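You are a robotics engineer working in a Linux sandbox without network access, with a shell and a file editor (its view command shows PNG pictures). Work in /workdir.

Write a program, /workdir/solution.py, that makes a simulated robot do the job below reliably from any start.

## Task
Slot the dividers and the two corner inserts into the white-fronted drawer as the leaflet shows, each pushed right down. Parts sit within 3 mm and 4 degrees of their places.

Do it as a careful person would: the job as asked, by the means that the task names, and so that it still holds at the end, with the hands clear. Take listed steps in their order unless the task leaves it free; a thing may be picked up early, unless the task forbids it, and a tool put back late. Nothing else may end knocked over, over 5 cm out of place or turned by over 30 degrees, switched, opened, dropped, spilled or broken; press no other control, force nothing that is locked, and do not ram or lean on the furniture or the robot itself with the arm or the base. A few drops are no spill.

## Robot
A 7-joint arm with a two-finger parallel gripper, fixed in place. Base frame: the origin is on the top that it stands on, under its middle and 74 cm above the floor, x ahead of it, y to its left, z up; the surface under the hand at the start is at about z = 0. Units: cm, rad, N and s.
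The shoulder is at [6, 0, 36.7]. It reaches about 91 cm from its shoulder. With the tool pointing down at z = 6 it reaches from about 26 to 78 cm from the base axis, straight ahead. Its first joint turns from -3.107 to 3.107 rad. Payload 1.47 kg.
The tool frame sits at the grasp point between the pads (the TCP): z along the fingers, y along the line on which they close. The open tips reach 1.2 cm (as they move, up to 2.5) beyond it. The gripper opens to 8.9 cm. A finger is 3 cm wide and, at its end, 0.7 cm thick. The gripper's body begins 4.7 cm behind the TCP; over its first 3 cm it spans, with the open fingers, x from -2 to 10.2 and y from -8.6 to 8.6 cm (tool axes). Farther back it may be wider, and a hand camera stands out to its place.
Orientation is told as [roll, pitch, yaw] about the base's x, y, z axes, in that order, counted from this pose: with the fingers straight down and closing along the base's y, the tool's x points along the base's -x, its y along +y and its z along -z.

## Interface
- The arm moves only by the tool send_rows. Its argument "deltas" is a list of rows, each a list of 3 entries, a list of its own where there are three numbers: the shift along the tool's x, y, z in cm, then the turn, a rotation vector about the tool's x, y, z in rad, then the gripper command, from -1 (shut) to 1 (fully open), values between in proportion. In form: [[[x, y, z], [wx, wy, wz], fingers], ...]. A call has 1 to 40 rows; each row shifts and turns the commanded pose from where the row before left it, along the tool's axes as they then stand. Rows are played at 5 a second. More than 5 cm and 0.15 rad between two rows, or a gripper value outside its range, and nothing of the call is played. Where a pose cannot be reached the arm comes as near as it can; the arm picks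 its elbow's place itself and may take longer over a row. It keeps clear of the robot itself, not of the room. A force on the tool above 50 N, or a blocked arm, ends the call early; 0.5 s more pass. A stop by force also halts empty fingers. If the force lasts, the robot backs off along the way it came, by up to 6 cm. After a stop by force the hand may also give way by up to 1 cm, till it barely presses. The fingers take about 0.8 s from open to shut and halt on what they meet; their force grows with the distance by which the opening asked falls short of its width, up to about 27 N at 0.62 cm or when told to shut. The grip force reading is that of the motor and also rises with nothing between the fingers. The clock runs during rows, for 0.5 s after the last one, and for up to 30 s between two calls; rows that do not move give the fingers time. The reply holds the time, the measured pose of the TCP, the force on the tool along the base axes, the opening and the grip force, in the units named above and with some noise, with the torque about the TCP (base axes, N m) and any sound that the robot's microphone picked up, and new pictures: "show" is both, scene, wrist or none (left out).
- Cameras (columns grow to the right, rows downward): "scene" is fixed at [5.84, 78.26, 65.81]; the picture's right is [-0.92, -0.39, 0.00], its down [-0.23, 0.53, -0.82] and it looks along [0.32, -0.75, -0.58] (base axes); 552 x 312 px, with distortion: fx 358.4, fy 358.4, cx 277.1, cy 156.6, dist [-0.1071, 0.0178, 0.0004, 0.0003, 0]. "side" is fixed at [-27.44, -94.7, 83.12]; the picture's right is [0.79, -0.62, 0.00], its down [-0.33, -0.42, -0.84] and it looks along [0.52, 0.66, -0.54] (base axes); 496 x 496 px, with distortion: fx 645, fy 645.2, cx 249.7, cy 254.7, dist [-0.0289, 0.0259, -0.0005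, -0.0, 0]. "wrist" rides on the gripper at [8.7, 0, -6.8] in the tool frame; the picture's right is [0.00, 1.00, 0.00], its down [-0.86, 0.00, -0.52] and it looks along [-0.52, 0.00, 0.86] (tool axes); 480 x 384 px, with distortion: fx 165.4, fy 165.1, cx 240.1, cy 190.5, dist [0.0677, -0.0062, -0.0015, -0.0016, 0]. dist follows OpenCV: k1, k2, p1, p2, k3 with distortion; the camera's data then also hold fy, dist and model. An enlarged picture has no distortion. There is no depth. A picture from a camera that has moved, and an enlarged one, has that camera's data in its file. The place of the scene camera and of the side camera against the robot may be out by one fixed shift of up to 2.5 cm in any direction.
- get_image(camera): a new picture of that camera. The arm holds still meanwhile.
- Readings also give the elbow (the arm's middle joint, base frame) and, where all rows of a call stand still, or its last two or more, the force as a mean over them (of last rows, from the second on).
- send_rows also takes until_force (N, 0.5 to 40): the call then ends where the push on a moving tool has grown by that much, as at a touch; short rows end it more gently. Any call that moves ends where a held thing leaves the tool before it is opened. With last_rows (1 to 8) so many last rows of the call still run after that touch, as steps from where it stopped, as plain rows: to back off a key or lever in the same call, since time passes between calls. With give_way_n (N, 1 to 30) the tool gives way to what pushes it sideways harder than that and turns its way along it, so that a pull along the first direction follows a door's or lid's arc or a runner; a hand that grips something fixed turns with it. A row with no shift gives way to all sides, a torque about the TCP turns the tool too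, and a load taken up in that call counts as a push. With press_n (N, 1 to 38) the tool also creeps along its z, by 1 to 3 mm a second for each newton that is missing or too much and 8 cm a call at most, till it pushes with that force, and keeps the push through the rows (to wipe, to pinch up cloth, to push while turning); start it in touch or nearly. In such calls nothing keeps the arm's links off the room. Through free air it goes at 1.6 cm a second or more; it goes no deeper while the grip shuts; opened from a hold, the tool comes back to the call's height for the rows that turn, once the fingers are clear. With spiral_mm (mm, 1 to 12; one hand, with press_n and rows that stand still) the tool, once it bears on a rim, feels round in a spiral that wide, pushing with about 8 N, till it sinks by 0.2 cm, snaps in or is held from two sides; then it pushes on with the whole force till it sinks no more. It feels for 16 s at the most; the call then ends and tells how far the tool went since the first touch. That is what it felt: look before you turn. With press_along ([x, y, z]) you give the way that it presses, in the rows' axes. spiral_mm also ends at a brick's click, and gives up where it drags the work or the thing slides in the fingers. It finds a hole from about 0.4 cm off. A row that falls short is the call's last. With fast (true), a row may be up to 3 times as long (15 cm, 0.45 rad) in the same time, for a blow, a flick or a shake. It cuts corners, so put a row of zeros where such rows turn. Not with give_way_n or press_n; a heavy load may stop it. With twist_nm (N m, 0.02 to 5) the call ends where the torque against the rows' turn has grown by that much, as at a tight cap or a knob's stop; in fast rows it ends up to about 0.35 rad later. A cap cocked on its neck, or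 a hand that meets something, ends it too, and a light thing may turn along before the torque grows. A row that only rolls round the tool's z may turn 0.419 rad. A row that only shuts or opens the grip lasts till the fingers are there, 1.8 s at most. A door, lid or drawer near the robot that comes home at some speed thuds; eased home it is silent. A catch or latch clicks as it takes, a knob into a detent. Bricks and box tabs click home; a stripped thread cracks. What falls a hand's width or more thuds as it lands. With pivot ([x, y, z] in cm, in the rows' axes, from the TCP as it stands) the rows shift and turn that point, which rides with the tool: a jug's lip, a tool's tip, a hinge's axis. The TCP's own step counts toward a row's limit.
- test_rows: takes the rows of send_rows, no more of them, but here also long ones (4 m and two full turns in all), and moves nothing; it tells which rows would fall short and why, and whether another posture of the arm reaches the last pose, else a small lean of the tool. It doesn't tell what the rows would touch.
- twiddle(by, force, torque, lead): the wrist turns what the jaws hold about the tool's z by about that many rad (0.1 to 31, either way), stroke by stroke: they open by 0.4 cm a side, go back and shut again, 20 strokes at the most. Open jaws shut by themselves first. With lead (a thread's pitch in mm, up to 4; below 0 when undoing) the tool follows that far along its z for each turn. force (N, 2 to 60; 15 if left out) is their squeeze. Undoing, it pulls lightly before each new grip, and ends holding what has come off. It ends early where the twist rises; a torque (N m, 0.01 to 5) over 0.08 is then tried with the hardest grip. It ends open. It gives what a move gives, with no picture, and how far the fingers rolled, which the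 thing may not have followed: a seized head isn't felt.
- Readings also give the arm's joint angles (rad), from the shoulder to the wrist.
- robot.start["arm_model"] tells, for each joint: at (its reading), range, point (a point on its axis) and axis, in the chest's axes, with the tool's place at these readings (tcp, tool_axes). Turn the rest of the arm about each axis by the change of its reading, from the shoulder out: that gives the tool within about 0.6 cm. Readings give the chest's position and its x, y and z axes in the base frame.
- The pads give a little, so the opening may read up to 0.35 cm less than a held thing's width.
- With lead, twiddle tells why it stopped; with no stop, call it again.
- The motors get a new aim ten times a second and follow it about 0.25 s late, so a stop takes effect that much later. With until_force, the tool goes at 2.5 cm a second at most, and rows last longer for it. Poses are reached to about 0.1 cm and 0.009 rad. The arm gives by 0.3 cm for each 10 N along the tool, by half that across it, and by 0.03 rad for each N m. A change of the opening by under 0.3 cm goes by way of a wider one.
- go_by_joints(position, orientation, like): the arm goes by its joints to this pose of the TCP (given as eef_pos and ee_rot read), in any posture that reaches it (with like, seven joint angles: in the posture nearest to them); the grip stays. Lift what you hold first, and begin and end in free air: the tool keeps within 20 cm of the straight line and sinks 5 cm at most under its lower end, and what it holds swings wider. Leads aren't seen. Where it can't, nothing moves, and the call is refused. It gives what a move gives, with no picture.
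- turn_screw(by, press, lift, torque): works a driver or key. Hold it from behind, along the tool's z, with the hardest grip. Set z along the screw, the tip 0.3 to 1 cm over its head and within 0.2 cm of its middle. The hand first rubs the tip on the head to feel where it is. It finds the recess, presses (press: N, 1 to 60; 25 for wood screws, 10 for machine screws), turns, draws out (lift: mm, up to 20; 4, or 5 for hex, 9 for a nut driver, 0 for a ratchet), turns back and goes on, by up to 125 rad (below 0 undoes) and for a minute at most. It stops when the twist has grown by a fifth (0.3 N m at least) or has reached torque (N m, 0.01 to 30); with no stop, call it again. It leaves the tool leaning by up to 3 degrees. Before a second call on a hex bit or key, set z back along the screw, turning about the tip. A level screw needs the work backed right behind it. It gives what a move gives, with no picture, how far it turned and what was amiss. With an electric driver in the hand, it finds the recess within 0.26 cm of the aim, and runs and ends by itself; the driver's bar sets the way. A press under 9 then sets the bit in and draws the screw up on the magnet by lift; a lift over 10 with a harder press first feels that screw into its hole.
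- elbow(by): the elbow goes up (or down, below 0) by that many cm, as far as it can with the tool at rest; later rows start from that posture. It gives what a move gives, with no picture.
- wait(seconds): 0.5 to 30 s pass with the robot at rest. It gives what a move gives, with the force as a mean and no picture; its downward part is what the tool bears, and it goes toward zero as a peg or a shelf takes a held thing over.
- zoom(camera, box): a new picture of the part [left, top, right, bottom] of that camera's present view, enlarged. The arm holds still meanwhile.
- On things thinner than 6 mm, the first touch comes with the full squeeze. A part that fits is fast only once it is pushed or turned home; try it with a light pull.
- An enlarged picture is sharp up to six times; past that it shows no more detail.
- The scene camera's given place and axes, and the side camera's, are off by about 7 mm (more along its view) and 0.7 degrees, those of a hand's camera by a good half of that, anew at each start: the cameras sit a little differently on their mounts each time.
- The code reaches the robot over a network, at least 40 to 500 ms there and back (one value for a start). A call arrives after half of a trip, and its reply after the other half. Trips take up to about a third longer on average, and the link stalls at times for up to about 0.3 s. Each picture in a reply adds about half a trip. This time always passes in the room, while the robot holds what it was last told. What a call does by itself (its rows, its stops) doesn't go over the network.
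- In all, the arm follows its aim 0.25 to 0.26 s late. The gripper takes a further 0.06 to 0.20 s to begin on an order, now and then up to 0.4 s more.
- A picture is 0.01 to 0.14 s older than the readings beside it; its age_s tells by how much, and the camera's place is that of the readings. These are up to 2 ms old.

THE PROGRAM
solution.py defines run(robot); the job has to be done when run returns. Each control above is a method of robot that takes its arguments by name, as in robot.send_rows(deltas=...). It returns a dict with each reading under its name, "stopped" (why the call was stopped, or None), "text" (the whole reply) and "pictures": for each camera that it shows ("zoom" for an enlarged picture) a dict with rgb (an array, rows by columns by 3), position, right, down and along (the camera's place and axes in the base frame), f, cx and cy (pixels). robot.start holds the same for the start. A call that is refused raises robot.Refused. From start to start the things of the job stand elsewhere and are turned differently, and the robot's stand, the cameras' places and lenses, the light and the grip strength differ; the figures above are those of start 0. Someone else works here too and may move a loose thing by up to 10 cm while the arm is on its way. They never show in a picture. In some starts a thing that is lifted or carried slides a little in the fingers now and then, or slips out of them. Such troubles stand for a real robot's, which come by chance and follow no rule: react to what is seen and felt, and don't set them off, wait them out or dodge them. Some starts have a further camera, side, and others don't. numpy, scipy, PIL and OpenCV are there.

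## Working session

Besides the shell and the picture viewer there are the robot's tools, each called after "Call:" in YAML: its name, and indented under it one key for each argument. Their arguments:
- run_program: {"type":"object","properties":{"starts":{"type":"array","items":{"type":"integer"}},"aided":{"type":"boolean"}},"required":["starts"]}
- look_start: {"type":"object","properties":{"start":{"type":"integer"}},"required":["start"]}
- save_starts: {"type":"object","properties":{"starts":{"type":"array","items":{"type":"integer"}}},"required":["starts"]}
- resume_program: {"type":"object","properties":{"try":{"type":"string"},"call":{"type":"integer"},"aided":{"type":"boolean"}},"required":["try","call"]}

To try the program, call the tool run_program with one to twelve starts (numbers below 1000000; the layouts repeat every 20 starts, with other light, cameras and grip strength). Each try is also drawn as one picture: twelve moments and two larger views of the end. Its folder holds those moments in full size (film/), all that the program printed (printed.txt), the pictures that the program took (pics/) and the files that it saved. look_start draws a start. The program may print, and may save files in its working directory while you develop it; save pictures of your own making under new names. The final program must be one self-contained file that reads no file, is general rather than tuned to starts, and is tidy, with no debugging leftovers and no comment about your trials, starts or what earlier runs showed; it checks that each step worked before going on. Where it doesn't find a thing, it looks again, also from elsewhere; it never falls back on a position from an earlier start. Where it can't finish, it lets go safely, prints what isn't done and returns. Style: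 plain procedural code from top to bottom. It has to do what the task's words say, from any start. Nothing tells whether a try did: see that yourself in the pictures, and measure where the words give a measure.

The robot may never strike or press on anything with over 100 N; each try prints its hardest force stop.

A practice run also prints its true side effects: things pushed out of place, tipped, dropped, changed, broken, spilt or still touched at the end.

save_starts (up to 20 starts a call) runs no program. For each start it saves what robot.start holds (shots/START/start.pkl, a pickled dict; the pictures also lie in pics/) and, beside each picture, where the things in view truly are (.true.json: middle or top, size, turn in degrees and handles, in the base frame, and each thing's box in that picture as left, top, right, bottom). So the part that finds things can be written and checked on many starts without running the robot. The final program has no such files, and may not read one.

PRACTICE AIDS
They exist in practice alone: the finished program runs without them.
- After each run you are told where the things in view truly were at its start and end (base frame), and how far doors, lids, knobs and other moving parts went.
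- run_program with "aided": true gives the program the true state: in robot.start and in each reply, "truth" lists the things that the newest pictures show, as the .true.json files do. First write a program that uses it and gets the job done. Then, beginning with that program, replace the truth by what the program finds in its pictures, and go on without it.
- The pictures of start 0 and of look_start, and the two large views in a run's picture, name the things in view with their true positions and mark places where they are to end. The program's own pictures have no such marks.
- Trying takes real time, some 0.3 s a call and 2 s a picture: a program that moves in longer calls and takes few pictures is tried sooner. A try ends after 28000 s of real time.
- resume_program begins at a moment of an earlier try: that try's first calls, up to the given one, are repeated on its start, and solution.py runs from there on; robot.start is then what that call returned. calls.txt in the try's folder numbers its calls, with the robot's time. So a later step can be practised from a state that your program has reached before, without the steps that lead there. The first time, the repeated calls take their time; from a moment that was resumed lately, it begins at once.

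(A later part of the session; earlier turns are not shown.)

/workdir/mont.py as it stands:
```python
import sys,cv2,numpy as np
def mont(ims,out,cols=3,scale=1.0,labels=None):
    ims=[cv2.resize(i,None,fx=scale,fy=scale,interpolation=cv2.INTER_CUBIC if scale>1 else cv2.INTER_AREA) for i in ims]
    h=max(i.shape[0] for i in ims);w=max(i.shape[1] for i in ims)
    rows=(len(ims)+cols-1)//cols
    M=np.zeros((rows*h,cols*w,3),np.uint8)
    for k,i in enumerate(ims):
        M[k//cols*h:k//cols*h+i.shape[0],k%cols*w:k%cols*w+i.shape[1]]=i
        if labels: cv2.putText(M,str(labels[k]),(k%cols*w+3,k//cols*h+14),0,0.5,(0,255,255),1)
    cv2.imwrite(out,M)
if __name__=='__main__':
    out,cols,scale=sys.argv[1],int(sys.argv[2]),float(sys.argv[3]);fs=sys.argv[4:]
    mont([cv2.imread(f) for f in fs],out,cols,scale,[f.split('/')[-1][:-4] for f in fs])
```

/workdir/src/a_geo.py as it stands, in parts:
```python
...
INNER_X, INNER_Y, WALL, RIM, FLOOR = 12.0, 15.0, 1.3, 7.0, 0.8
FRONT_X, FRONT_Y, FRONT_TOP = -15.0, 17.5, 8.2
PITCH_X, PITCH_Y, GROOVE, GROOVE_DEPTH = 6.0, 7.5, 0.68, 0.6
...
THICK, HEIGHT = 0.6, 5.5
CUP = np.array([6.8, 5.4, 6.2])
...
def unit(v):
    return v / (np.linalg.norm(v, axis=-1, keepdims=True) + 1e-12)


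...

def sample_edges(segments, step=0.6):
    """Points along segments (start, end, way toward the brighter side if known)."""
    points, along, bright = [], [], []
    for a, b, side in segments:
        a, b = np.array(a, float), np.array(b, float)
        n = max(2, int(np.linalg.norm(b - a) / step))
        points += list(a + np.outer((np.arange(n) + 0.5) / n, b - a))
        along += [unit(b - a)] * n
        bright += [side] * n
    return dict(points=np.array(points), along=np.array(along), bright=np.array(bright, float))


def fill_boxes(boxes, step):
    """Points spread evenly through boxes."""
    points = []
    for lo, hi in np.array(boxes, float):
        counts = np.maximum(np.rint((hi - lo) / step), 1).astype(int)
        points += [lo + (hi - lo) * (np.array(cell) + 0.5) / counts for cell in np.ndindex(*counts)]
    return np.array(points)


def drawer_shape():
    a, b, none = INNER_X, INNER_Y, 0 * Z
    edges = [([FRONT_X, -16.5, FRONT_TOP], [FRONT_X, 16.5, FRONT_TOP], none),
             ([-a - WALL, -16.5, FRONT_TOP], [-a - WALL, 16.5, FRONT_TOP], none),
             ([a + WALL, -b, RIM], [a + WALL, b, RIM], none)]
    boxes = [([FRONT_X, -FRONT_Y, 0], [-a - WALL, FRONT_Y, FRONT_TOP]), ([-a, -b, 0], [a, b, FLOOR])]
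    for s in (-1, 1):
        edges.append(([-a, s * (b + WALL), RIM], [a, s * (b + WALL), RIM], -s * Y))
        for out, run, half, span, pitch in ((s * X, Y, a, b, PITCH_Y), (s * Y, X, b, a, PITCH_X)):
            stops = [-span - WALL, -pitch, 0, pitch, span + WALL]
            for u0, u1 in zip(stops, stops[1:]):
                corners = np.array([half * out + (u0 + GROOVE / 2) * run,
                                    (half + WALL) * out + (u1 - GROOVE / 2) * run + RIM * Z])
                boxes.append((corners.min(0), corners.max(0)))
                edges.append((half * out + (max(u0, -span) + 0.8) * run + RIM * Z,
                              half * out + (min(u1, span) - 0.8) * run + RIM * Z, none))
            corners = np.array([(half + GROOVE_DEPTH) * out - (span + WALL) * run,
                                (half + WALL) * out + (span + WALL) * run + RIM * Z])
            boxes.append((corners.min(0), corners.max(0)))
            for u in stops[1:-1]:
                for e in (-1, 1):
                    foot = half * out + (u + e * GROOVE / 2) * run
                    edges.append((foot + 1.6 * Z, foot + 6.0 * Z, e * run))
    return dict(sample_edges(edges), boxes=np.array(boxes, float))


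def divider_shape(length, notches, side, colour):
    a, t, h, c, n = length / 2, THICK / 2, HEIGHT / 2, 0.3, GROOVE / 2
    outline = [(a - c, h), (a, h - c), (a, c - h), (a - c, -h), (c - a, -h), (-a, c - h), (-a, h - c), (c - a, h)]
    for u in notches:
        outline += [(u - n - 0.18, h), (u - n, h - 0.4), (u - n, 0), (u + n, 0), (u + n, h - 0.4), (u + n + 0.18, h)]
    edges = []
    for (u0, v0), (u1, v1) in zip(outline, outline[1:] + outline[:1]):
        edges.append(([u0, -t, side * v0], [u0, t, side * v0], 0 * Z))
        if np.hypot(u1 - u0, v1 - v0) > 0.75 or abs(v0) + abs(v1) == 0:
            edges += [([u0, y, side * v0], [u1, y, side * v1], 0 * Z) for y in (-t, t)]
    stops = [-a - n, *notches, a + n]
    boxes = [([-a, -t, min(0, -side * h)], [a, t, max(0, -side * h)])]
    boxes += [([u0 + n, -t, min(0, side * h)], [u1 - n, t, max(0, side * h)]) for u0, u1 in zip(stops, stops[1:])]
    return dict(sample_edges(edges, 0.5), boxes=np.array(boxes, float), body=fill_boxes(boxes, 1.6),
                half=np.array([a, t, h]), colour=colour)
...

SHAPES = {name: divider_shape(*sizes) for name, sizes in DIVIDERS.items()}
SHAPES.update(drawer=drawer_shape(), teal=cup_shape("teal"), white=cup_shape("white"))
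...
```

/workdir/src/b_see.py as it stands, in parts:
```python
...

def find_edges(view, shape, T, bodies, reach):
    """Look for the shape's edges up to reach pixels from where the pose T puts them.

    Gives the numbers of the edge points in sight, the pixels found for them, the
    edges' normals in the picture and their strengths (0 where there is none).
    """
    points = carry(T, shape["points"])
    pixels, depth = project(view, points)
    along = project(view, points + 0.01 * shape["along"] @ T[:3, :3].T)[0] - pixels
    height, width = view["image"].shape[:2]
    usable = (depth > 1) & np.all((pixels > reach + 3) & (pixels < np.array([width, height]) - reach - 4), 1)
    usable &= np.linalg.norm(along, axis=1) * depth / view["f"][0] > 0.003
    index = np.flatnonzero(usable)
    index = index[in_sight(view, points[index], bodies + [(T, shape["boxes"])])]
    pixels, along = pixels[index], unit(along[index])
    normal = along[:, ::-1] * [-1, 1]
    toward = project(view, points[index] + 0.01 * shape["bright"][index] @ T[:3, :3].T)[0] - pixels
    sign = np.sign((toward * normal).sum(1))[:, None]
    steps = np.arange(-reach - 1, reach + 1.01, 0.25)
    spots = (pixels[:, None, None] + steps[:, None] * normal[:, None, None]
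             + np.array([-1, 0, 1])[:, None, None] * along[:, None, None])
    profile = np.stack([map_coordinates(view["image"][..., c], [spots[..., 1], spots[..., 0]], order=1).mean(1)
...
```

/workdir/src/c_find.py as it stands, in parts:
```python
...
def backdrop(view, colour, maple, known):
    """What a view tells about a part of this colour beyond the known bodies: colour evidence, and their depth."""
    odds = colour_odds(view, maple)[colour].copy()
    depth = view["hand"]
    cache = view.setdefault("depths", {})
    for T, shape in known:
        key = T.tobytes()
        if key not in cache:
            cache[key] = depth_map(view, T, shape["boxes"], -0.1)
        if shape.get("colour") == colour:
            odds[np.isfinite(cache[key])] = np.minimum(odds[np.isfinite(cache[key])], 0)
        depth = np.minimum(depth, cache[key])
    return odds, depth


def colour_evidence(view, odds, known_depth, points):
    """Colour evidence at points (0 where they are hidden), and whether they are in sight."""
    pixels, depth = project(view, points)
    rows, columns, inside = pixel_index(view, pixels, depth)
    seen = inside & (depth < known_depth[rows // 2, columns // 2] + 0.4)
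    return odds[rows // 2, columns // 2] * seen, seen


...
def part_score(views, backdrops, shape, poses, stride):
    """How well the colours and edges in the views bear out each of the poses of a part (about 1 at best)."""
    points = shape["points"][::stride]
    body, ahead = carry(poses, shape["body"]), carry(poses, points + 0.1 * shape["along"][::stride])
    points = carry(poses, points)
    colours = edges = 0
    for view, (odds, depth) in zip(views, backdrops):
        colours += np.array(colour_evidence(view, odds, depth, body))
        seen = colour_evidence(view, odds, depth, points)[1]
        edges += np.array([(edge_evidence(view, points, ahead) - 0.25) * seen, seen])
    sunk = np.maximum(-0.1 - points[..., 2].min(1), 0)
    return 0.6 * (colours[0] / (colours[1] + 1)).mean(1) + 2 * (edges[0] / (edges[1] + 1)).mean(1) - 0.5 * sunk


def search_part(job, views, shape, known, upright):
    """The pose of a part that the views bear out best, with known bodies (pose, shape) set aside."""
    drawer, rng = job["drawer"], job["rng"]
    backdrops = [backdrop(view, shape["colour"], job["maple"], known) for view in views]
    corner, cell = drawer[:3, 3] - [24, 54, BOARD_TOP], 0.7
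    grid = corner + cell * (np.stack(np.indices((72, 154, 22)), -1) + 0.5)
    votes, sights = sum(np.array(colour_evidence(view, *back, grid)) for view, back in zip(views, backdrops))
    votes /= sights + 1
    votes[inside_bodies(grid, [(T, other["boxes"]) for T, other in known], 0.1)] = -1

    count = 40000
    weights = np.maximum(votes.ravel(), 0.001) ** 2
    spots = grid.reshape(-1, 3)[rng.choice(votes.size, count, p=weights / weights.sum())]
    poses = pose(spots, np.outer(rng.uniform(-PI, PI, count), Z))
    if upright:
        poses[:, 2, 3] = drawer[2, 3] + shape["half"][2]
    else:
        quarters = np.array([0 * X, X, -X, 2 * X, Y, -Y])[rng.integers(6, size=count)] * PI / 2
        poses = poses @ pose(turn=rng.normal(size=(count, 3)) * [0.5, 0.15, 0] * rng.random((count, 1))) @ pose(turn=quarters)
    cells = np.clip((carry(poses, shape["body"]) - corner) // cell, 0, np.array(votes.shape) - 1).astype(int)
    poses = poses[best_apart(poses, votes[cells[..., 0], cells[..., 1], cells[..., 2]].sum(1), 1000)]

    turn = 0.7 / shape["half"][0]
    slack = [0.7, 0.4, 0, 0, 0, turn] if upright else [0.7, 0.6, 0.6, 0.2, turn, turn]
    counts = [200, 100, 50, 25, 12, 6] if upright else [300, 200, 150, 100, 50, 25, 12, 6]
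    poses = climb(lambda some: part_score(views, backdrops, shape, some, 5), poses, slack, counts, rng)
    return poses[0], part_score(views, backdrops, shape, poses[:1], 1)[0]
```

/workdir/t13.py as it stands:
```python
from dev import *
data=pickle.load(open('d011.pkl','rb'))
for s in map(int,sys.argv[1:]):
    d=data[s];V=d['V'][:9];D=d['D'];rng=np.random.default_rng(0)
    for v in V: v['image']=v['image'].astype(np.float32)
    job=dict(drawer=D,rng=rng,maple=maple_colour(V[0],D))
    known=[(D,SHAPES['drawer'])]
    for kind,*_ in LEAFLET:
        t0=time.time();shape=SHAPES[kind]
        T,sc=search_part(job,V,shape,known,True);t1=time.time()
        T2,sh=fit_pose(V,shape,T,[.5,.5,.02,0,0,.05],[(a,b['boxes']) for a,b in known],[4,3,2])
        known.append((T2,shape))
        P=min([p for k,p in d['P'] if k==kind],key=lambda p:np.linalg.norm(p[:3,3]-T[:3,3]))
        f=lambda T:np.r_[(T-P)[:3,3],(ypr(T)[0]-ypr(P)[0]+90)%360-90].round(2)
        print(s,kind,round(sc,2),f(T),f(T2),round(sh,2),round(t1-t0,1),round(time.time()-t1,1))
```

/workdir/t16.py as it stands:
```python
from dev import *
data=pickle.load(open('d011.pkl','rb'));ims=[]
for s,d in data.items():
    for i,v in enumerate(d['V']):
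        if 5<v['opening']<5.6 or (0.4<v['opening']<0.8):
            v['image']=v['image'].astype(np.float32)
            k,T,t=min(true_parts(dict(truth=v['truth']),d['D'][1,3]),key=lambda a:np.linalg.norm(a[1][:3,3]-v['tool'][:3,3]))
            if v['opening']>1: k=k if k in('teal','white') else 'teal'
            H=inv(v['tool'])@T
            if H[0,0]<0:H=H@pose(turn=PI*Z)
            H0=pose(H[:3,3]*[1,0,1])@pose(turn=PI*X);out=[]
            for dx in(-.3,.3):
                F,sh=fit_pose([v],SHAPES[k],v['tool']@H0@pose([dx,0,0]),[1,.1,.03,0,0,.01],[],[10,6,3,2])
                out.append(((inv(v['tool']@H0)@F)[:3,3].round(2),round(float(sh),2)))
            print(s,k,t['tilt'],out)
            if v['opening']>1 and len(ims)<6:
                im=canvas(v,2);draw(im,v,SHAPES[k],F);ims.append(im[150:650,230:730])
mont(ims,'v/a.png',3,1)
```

View /workdir/v/a.png

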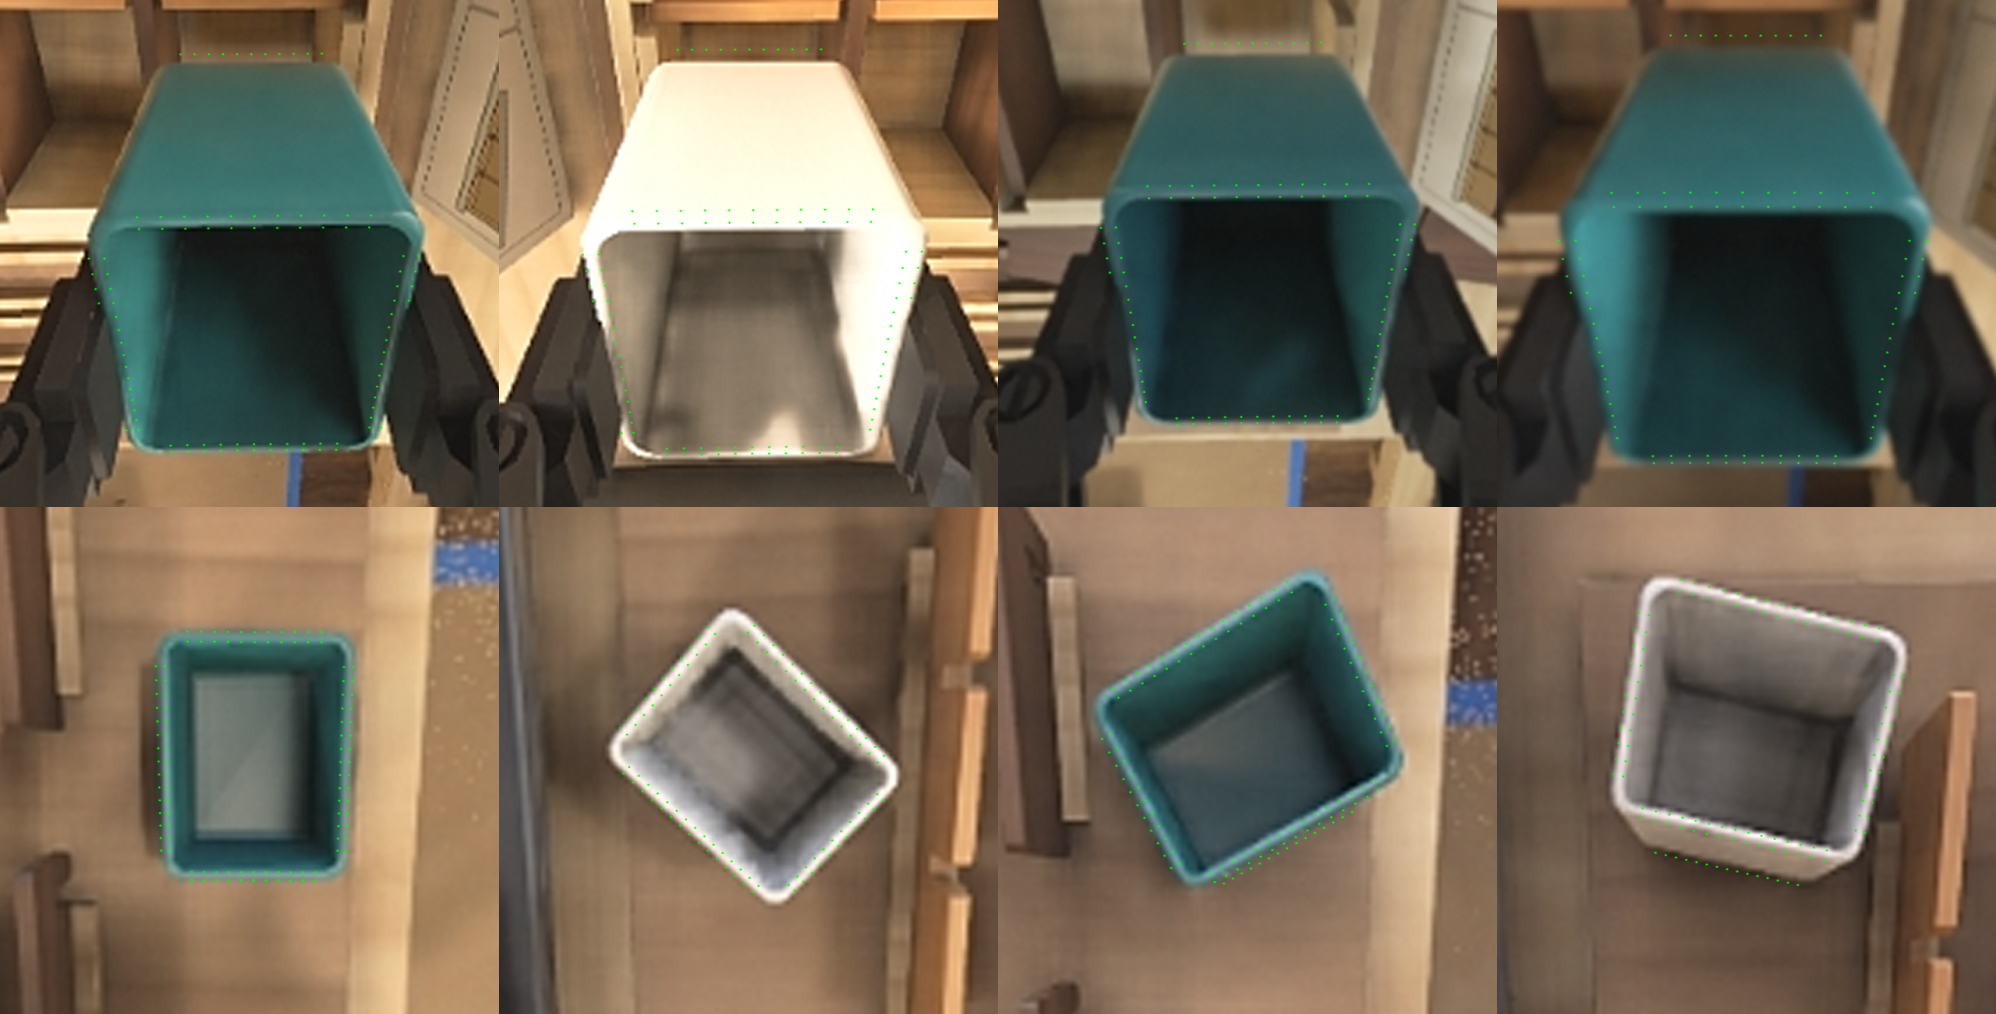

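```bash
cd /workdir && python3 - <<'E'
s=open('src/a_geo.py').read()
a=s.index('def sample_edges');b=s.index('def fill_boxes')
s=s[:a]+'''def edge(start, end, bright=0 * Z, flank=0 * Z):
    """An edge. bright points to its brighter side; it shows only where the face with the normal flank doesn't."""
    return np.array([start, end, bright, flank], float)


def sample_edges(edges, step=0.6):
    samples = []
    for a, b, bright, flank in edges:
        n = max(2, int(np.linalg.norm(b - a) / step))
        samples += [(a + (b - a) * (k + 0.5) / n, unit(b - a), bright, flank) for k in range(n)]
    return dict(zip(("points", "along", "bright", "flank"), np.array(samples).transpose(1, 0, 2)))


def box(corner, other):
    return np.minimum(corner, other), np.maximum(corner, other)


'''+s[b:]
a=s.index('def drawer_shape');b=s.index('SHAPES = {')
s=s[:a]+'''def drawer_shape():
    a, b = INNER_X, INNER_Y
    edges = [edge([x, -16.5, FRONT_TOP], [x, 16.5, FRONT_TOP]) for x in (FRONT_X, -a - WALL)]
    edges.append(edge([a + WALL, -b, RIM], [a + WALL, b, RIM]))
    boxes = [box([FRONT_X, -FRONT_Y, 0], [-a - WALL, FRONT_Y, FRONT_TOP]), box([-a, -b, 0], [a, b, FLOOR])]
    for s in (-1, 1):
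        edges.append(edge([-a, s * (b + WALL), RIM], [a, s * (b + WALL), RIM], -s * Y))
        for out, run, half, span, pitch in ((s * X, Y, a, b, PITCH_Y), (s * Y, X, b, a, PITCH_X)):
            stops = [-span - WALL, -pitch, 0, pitch, span + WALL]
            outer = (half + WALL) * out + RIM * Z
            boxes.append(box((half + GROOVE_DEPTH) * out + stops[0] * run, outer + stops[-1] * run))
            for u0, u1 in zip(stops, stops[1:]):
                boxes.append(box(half * out + (u0 + GROOVE / 2) * run, outer + (u1 - GROOVE / 2) * run))
                edges.append(edge(half * out + (max(u0, -span) + 0.8) * run + RIM * Z,
                                  half * out + (min(u1, span) - 0.8) * run + RIM * Z))
            for u in stops[1:-1]:
                for e in (-1, 1):
                    foot = half * out + (u + e * GROOVE / 2) * run
                    edges.append(edge(foot + 1.6 * Z, foot + 6.0 * Z, e * run))
    return dict(sample_edges(edges), boxes=np.array(boxes), colour="maple")


def divider_shape(length, notches, side, colour):
    a, t, h, c, n = length / 2, THICK / 2, HEIGHT / 2, 0.3, GROOVE / 2
    outline = [(a - c, h), (a, h - c), (a, c - h), (a - c, -h), (c - a, -h), (-a, c - h), (-a, h - c), (c - a, h)]
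    for u in notches:
        outline += [(u - n - 0.18, h), (u - n, h - 0.4), (u - n, 0), (u + n, 0), (u + n, h - 0.4), (u + n + 0.18, h)]
    edges = []
    for (u0, v0), (u1, v1) in zip(outline, outline[1:] + outline[:1]):
        edges.append(edge([u0, -t, side * v0], [u0, t, side * v0]))
        if np.hypot(u1 - u0, v1 - v0) > 0.75 or v0 == v1 == 0:
            edges += [edge([u0, y, side * v0], [u1, y, side * v1]) for y in (-t, t)]
    stops = [-a - n, *notches, a + n]
    boxes = [box([-a, -t, 0], [a, t, -side * h])]
    boxes += [box([u0 + n, -t, 0], [u1 - n, t, side * h]) for u0, u1 in zip(stops, stops[1:])]
    return dict(sample_edges(edges, 0.5), boxes=np.array(boxes), body=fill_boxes(boxes, 1.6),
                half=np.array([a, t, h]), colour=colour)


def cup_shape(colour):
    """An insert: a cup with round corners that is narrower at its foot."""
    a, b, h = CUP / 2
    wall, taper = 0.25, 0.27
    edges, boxes = [], [box([0.4 - a, 0.4 - b, -h], [a - 0.4, b - 0.4, wall - h])]
    for out, run, half, span in ((X, Y, a, b), (-X, Y, a, b), (Y, X, b, a), (-Y, X, b, a)):
        for inset, z, bright, flank in ((0, h, 0 * Z, out), (wall, h, out, -out), (taper, -h, 0 * Z, 0 * Z)):
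            middle, reach = (half - inset) * out + z * Z, (span - inset - 0.55) * run
            edges.append(edge(middle - reach, middle + reach, bright, flank))
        for s in (-1, 1):
            corner = (half - 0.13) * out + s * (span - 0.13) * run
            edges.append(edge(corner + h * Z, corner - taper * (out + s * run) - h * Z, flank=out))
        for inset, z in ((0.1, h), (0.3, -h)):
            reach = (span - inset - 0.3) * run
            boxes.append(box((half - inset) * out - reach, (half - inset - 0.15) * out + reach + z * Z))
    return dict(sample_edges(edges, 0.4), boxes=np.array(boxes), body=fill_boxes(boxes, 2.2),
                half=CUP / 2, colour=colour)


'''+s[b:]
open('src/a_geo.py','w').write(s)
s=open('src/b_see.py').read()
s=s.replace('''    index = np.flatnonzero(usable)
''','''    index = np.flatnonzero(usable & shows(view, shape, T))
''')
s=s.replace('''def find_edges(''','''def shows(view, shape, T, stride=1):
    """Which of a shape's edge points show as edges from this camera. T may be a stack."""
    eye = ((view["camera"][:3, 3] - T[..., :3, 3])[..., None, :] @ T[..., :3, :3])
    return ((eye - shape["points"][::stride]) * shape["flank"][::stride]).sum(-1) <= 0


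def find_edges(''')
open('src/b_see.py','w').write(s)
s=open('src/c_find.py').read()
s=s.replace("seen = colour_evidence(view, odds, depth, points)[1]","seen = colour_evidence(view, odds, depth, points)[1] & shows(view, shape, poses, stride)").replace('shape.get("colour")','shape["colour"]')
open('src/c_find.py','w').write(s)
E
python3 t16.py | grep -v "leng\|long\|medium\|short"; export OMP_NUM_THREADS=1 OPENBLAS_NUM_THREADS=1; sed -i 's/for kind,\*_ in LEAFLET:/for kind,*_ in LEAFLET[int(os.environ.get("K",0)):]:/' t13.py; K=8 python3 t13.py 0 5 9 10 14 15 17 18
```

```text
5 teal 1 [(array([-0.  , -0.09, -0.06]), 0.65), (array([-0.  , -0.09, -0.06]), 0.65)]
5 white 1 [(array([-0.05, -0.  ,  0.05]), 0.56), (array([-0.05, -0.  ,  0.05]), 0.56)]
9 teal 0 [(array([-0.08,  0.01, -0.06]), 0.63), (array([-0.08,  0.01, -0.06]), 0.63)]
10 teal 0 [(array([-0.12, -0.11, -0.13]), 0.49), (array([-0.1 , -0.1 , -0.12]), 0.5)]
10 white 0 [(array([-0.02, -0.01,  0.05]), 0.53), (array([-0.02, -0.01,  0.05]), 0.53)]
15 teal 0 [(array([-0.12, -0.09, -0.15]), 0.8), (array([-0.12, -0.09, -0.15]), 0.8)]
15 white 1 [(array([ 0.  , -0.03, -0.03]), 0.6), (array([ 0.  , -0.03, -0.03]), 0.6)]
17 teal 0 [(array([-0.18, -0.05, -0.01]), 0.7), (array([-0.18, -0.05, -0.01]), 0.7)]
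0 teal 0.82 [  0.03  -0.     0.02 177.29] [  0.04  -0.1   -0.06 179.5 ] 0.64 6.6 0.5
0 white 0.77 [  0.12  -0.02   0.02 180.25] [  0.02  -0.     0.04 179.5 ] 0.73 2.6 0.4
5 teal 0.76 [-0.08  0.01  0.03  1.58] [ 0.07 -0.   -0.04 -1.9 ] 0.61 6.5 0.6
5 white 0.52 [ 0.87  3.62  0.03 15.51] [ 0.88  3.61 -0.06 14.96] 0.38 2.8 0.5
9 teal 0.74 [  0.16   0.01   0.   176.92] [  0.11   0.05  -0.08 177.81] 0.6 6.4 0.5
9 white 0.54 [ 0.97  2.89  0.   20.02] [ 1.53  4.72 -1.28 20.55] 0.42 2.9 0.5
10 teal 0.74 [  0.12  -0.01   0.01 178.49] [  0.06  -0.09   0.01 181.27] 0.59 7.3 0.5
10 white 0.6 [-0.02  0.21  0.01 -2.63] [ 0.07  0.16 -0.07  0.26] 0.58 2.8 0.7
14 teal 0.88 [ -0.06   0.15   0.06 179.42] [  0.05   0.09   0.11 180.59] 0.64 6.8 0.5
14 white 0.87 [ -0.03   0.19   0.06 178.19] [ -0.     0.02   0.19 178.59] 0.59 3.4 0.5
15 teal 0.8 [ 0.04 -0.12 -0.04 -0.65] [ 0.03 -0.11 -0.02  0.64] 0.56 6.7 0.4
15 white 0.71 [  0.07   0.1   -0.04 184.21] [  0.04  -0.06  -0.05 180.99] 0.71 3.2 0.4
17 teal 0.74 [ 0.02 -0.1   0.05  1.54] [ 0.08 -0.    0.16  0.6 ] 0.7 8.0 0.6
17 white 0.65 [0.24 1.41 0.05 0.8 ] [0.23 0.08 1.1  0.85] 0.39 3.9 0.8
18 teal 0.76 [  0.02  -0.08   0.02 180.74] [  0.02  -0.1   -0.15 182.48] 0.56 7.7 0.5
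18 white 0.88 [  0.11   0.08   0.02 180.63] [  0.07   0.03   0.02 179.54] 0.77 2.8 0.3
```

```bash
cd /workdir && python3 - <<'E'
s=open('src/a_geo.py').read()
a=s.index('def edge(');b=s.index('def box(')
s=s[:a]+'''def edge(start, end, face=0 * Z, flank=0 * Z, bright=0 * Z):
    """An edge with, where they are known, the normals of its two faces and the way to its brighter side."""
    return np.array([start, end, face, flank, bright], float)


def sample_edges(edges, step=0.6):
    samples = []
    for a, b, *ways in edges:
        n = max(2, int(np.linalg.norm(b - a) / step))
        samples += [(a + (b - a) * (k + 0.5) / n, unit(b - a), *ways) for k in range(n)]
    return dict(zip(("points", "along", "face", "flank", "bright"), np.array(samples).transpose(1, 0, 2)))


'''+s[b:]
s=s.replace("[a, s * (b + WALL), RIM], -s * Y)","[a, s * (b + WALL), RIM], bright=-s * Y)").replace("foot + 6.0 * Z, e * run)","foot + 6.0 * Z, bright=e * run)")
s=s.replace('''        edges.append(edge([u0, -t, side * v0], [u0, t, side * v0]))
        if np.hypot(u1 - u0, v1 - v0) > 0.75 or v0 == v1 == 0:
            edges += [edge([u0, y, side * v0], [u1, y, side * v1]) for y in (-t, t)]
''','''        edges.append(edge([u0, -t, side * v0], [u0, t, side * v0]))
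        if np.hypot(u1 - u0, v1 - v0) > 0.75 or v0 == v1 == 0:
            out = np.array([v0 - v1, 0, side * (u1 - u0)])
            edges += [edge([u0, y, side * v0], [u1, y, side * v1], y * Y, out) for y in (-t, t)]
''')
a=s.index('        for inset, z, bright, flank in');b=s.index('        for inset, z in ((0.1')
s=s[:a]+'''        for inset, z, flank, bright in ((0, h, out, 0 * Z), (wall, h, -out, out), (taper, -h, out, 0 * Z)):
            middle, reach = (half - inset) * out + z * Z, (span - inset - 0.55) * run
            edges.append(edge(middle - reach, middle + reach, z * Z, flank, bright))
        beside = np.cross(Z, out)
        corner = (half - 0.13) * out + (span - 0.13) * beside
        edges.append(edge(corner + h * Z, corner - taper * (out + beside) - h * Z, out, beside))
'''+s[b:]
s=s.replace('half=CUP / 2, colour=colour)','half=CUP / 2, colour=colour, cup=True)').replace('half=np.array([a, t, h]), colour=colour)','half=np.array([a, t, h]), colour=colour, cup=False)').replace('colour="maple")','colour="maple", cup=False)')
open('src/a_geo.py','w').write(s)
s=open('src/b_see.py').read()
a=s.index('def shows(');b=s.index('def find_edges(')
s=s[:a]+'''def shows(view, shape, T, stride=1):
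    """Which of a shape's edge points face this camera. A cup's round edges show only as outlines."""
    rays = (view["camera"][:3, 3] - T[..., :3, 3])[..., None, :] @ T[..., :3, :3] - shape["points"][::stride]
    face, flank = ((rays * shape[key][::stride]).sum(-1) >= 0 for key in ("face", "flank"))
    return face != flank if shape["cup"] else face | flank


'''+s[b:]
open('src/b_see.py','w').write(s)
E
python3 - <<'E'
from dev import *
s=SHAPES['short']
print(np.c_[s['points'],s['flank']][np.abs(s['flank']).sum(1)>0][::9])
E
python3 t16.py | grep -v "leng\|long\|medium\|short"; export OMP_NUM_THREADS=1 OPENBLAS_NUM_THREADS=1;  K=8 python3 t13.py 0 5 9 10 14 15 17 18
```

```text
[[ 4.65  -0.3   -2.178  4.9    0.    -0.   ]
 [ 4.65   0.3   -2.178  4.9    0.    -0.   ]
 [ 4.094 -0.3    2.75   0.     0.     8.7  ]
 [-0.512 -0.3    2.75   0.     0.     8.7  ]
 [ 3.582  0.3    2.75   0.     0.     8.7  ]
 [-1.024  0.3    2.75   0.     0.     8.7  ]
 [-4.65  -0.3    1.089 -4.9    0.    -0.   ]
 [-4.65   0.3    1.089 -4.9    0.    -0.   ]
 [-3.077 -0.3   -2.75   0.     0.    -7.13 ]
 [ 1.507 -0.3   -2.75   0.     0.    -7.13 ]
 [-1.04   0.3   -2.75   0.     0.    -7.13 ]
 [ 2.96  -0.3   -1.469  2.35   0.    -0.   ]
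 [ 3.13   0.3    0.     0.     0.    -0.68 ]
 [ 3.64   0.3   -2.056 -2.35   0.    -0.   ]]
5 teal 1 [(array([-0.  , -0.04, -0.06]), 0.73), (array([-0.01, -0.03, -0.06]), 0.76)]
5 white 1 [(array([-0.05, -0.03,  0.06]), 0.62), (array([-0.05, -0.04,  0.06]), 0.61)]
9 teal 0 [(array([-0.08,  0.02, -0.06]), 0.6), (array([-0.08,  0.02, -0.06]), 0.6)]
10 teal 0 [(array([-0.12, -0.09, -0.13]), 0.49), (array([-0.08, -0.07, -0.11]), 0.52)]
10 white 0 [(array([-0.01, -0.06,  0.06]), 0.56), (array([-0.01, -0.06,  0.06]), 0.56)]
15 teal 0 [(array([-0.12, -0.08, -0.15]), 0.79), (array([-0.12, -0.08, -0.15]), 0.79)]
15 white 1 [(array([-0.  , -0.03, -0.03]), 0.6), (array([ 0.  , -0.05, -0.02]), 0.6)]
17 teal 0 [(array([-0.19, -0.05, -0.01]), 0.67), (array([-0.19, -0.05, -0.01]), 0.67)]
0 teal 0.88 [  0.07  -0.05   0.02 178.75] [  0.06  -0.06  -0.03 180.17] 0.62 6.7 0.4
0 white 0.81 [  0.03   0.08   0.02 180.83] [  0.02  -0.     0.04 180.08] 0.75 2.8 0.3
5 teal 0.84 [ 0.07 -0.02  0.03  0.88] [ 0.1   0.02  0.01 -0.14] 0.67 6.7 0.5
5 white 0.53 [ 1.02  3.21  0.03 11.12] [0.88 2.52 0.25 3.43] 0.38 2.6 0.6
9 teal 0.84 [  0.04   0.21   0.   183.42] [  0.09   0.03  -0.11 179.97] 0.57 7.3 0.5
9 white 0.56 [-0.47  3.26  0.   24.14] [-0.56  3.27  0.   24.89] 0.38 2.5 0.4
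10 teal 0.83 [  0.08  -0.08   0.01 175.93] [  0.09   0.06   0.12 180.33] 0.69 7.1 0.4
10 white 0.71 [  0.07   0.17   0.01 178.15] [  0.05   0.13  -0.05 181.05] 0.67 2.8 0.4
14 teal 0.9 [  0.     0.03   0.06 177.26] [  0.04   0.04   0.07 179.78] 0.69 6.6 0.4
14 white 0.91 [ -0.04   0.26   0.06 178.36] [ -0.02   0.03   0.18 179.74] 0.7 2.7 0.4
15 teal 0.84 [ 0.14 -0.03 -0.04  3.  ] [ 0.02 -0.1  -0.01  0.13] 0.56 6.5 0.4
15 white 0.77 [ -0.02   0.    -0.04 179.94] [  0.05  -0.05  -0.05 180.13] 0.9 2.7 0.4
17 teal 0.79 [  0.23  -0.24   0.05 185.47] [  0.06  -0.01   0.16 180.42] 0.73 7.7 0.4
17 white 0.65 [ 0.44  1.71  0.05 -1.45] [ 0.33  0.01  1.73 -0.68] 0.43 3.3 0.6
18 teal 0.85 [  0.09  -0.07   0.02 184.67] [ -0.05  -0.2   -0.33 180.62] 0.52 7.4 0.7
18 white 0.84 [  0.11   0.1    0.02 179.76] [  0.07   0.04   0.01 180.19] 0.81 2.7 0.3
```

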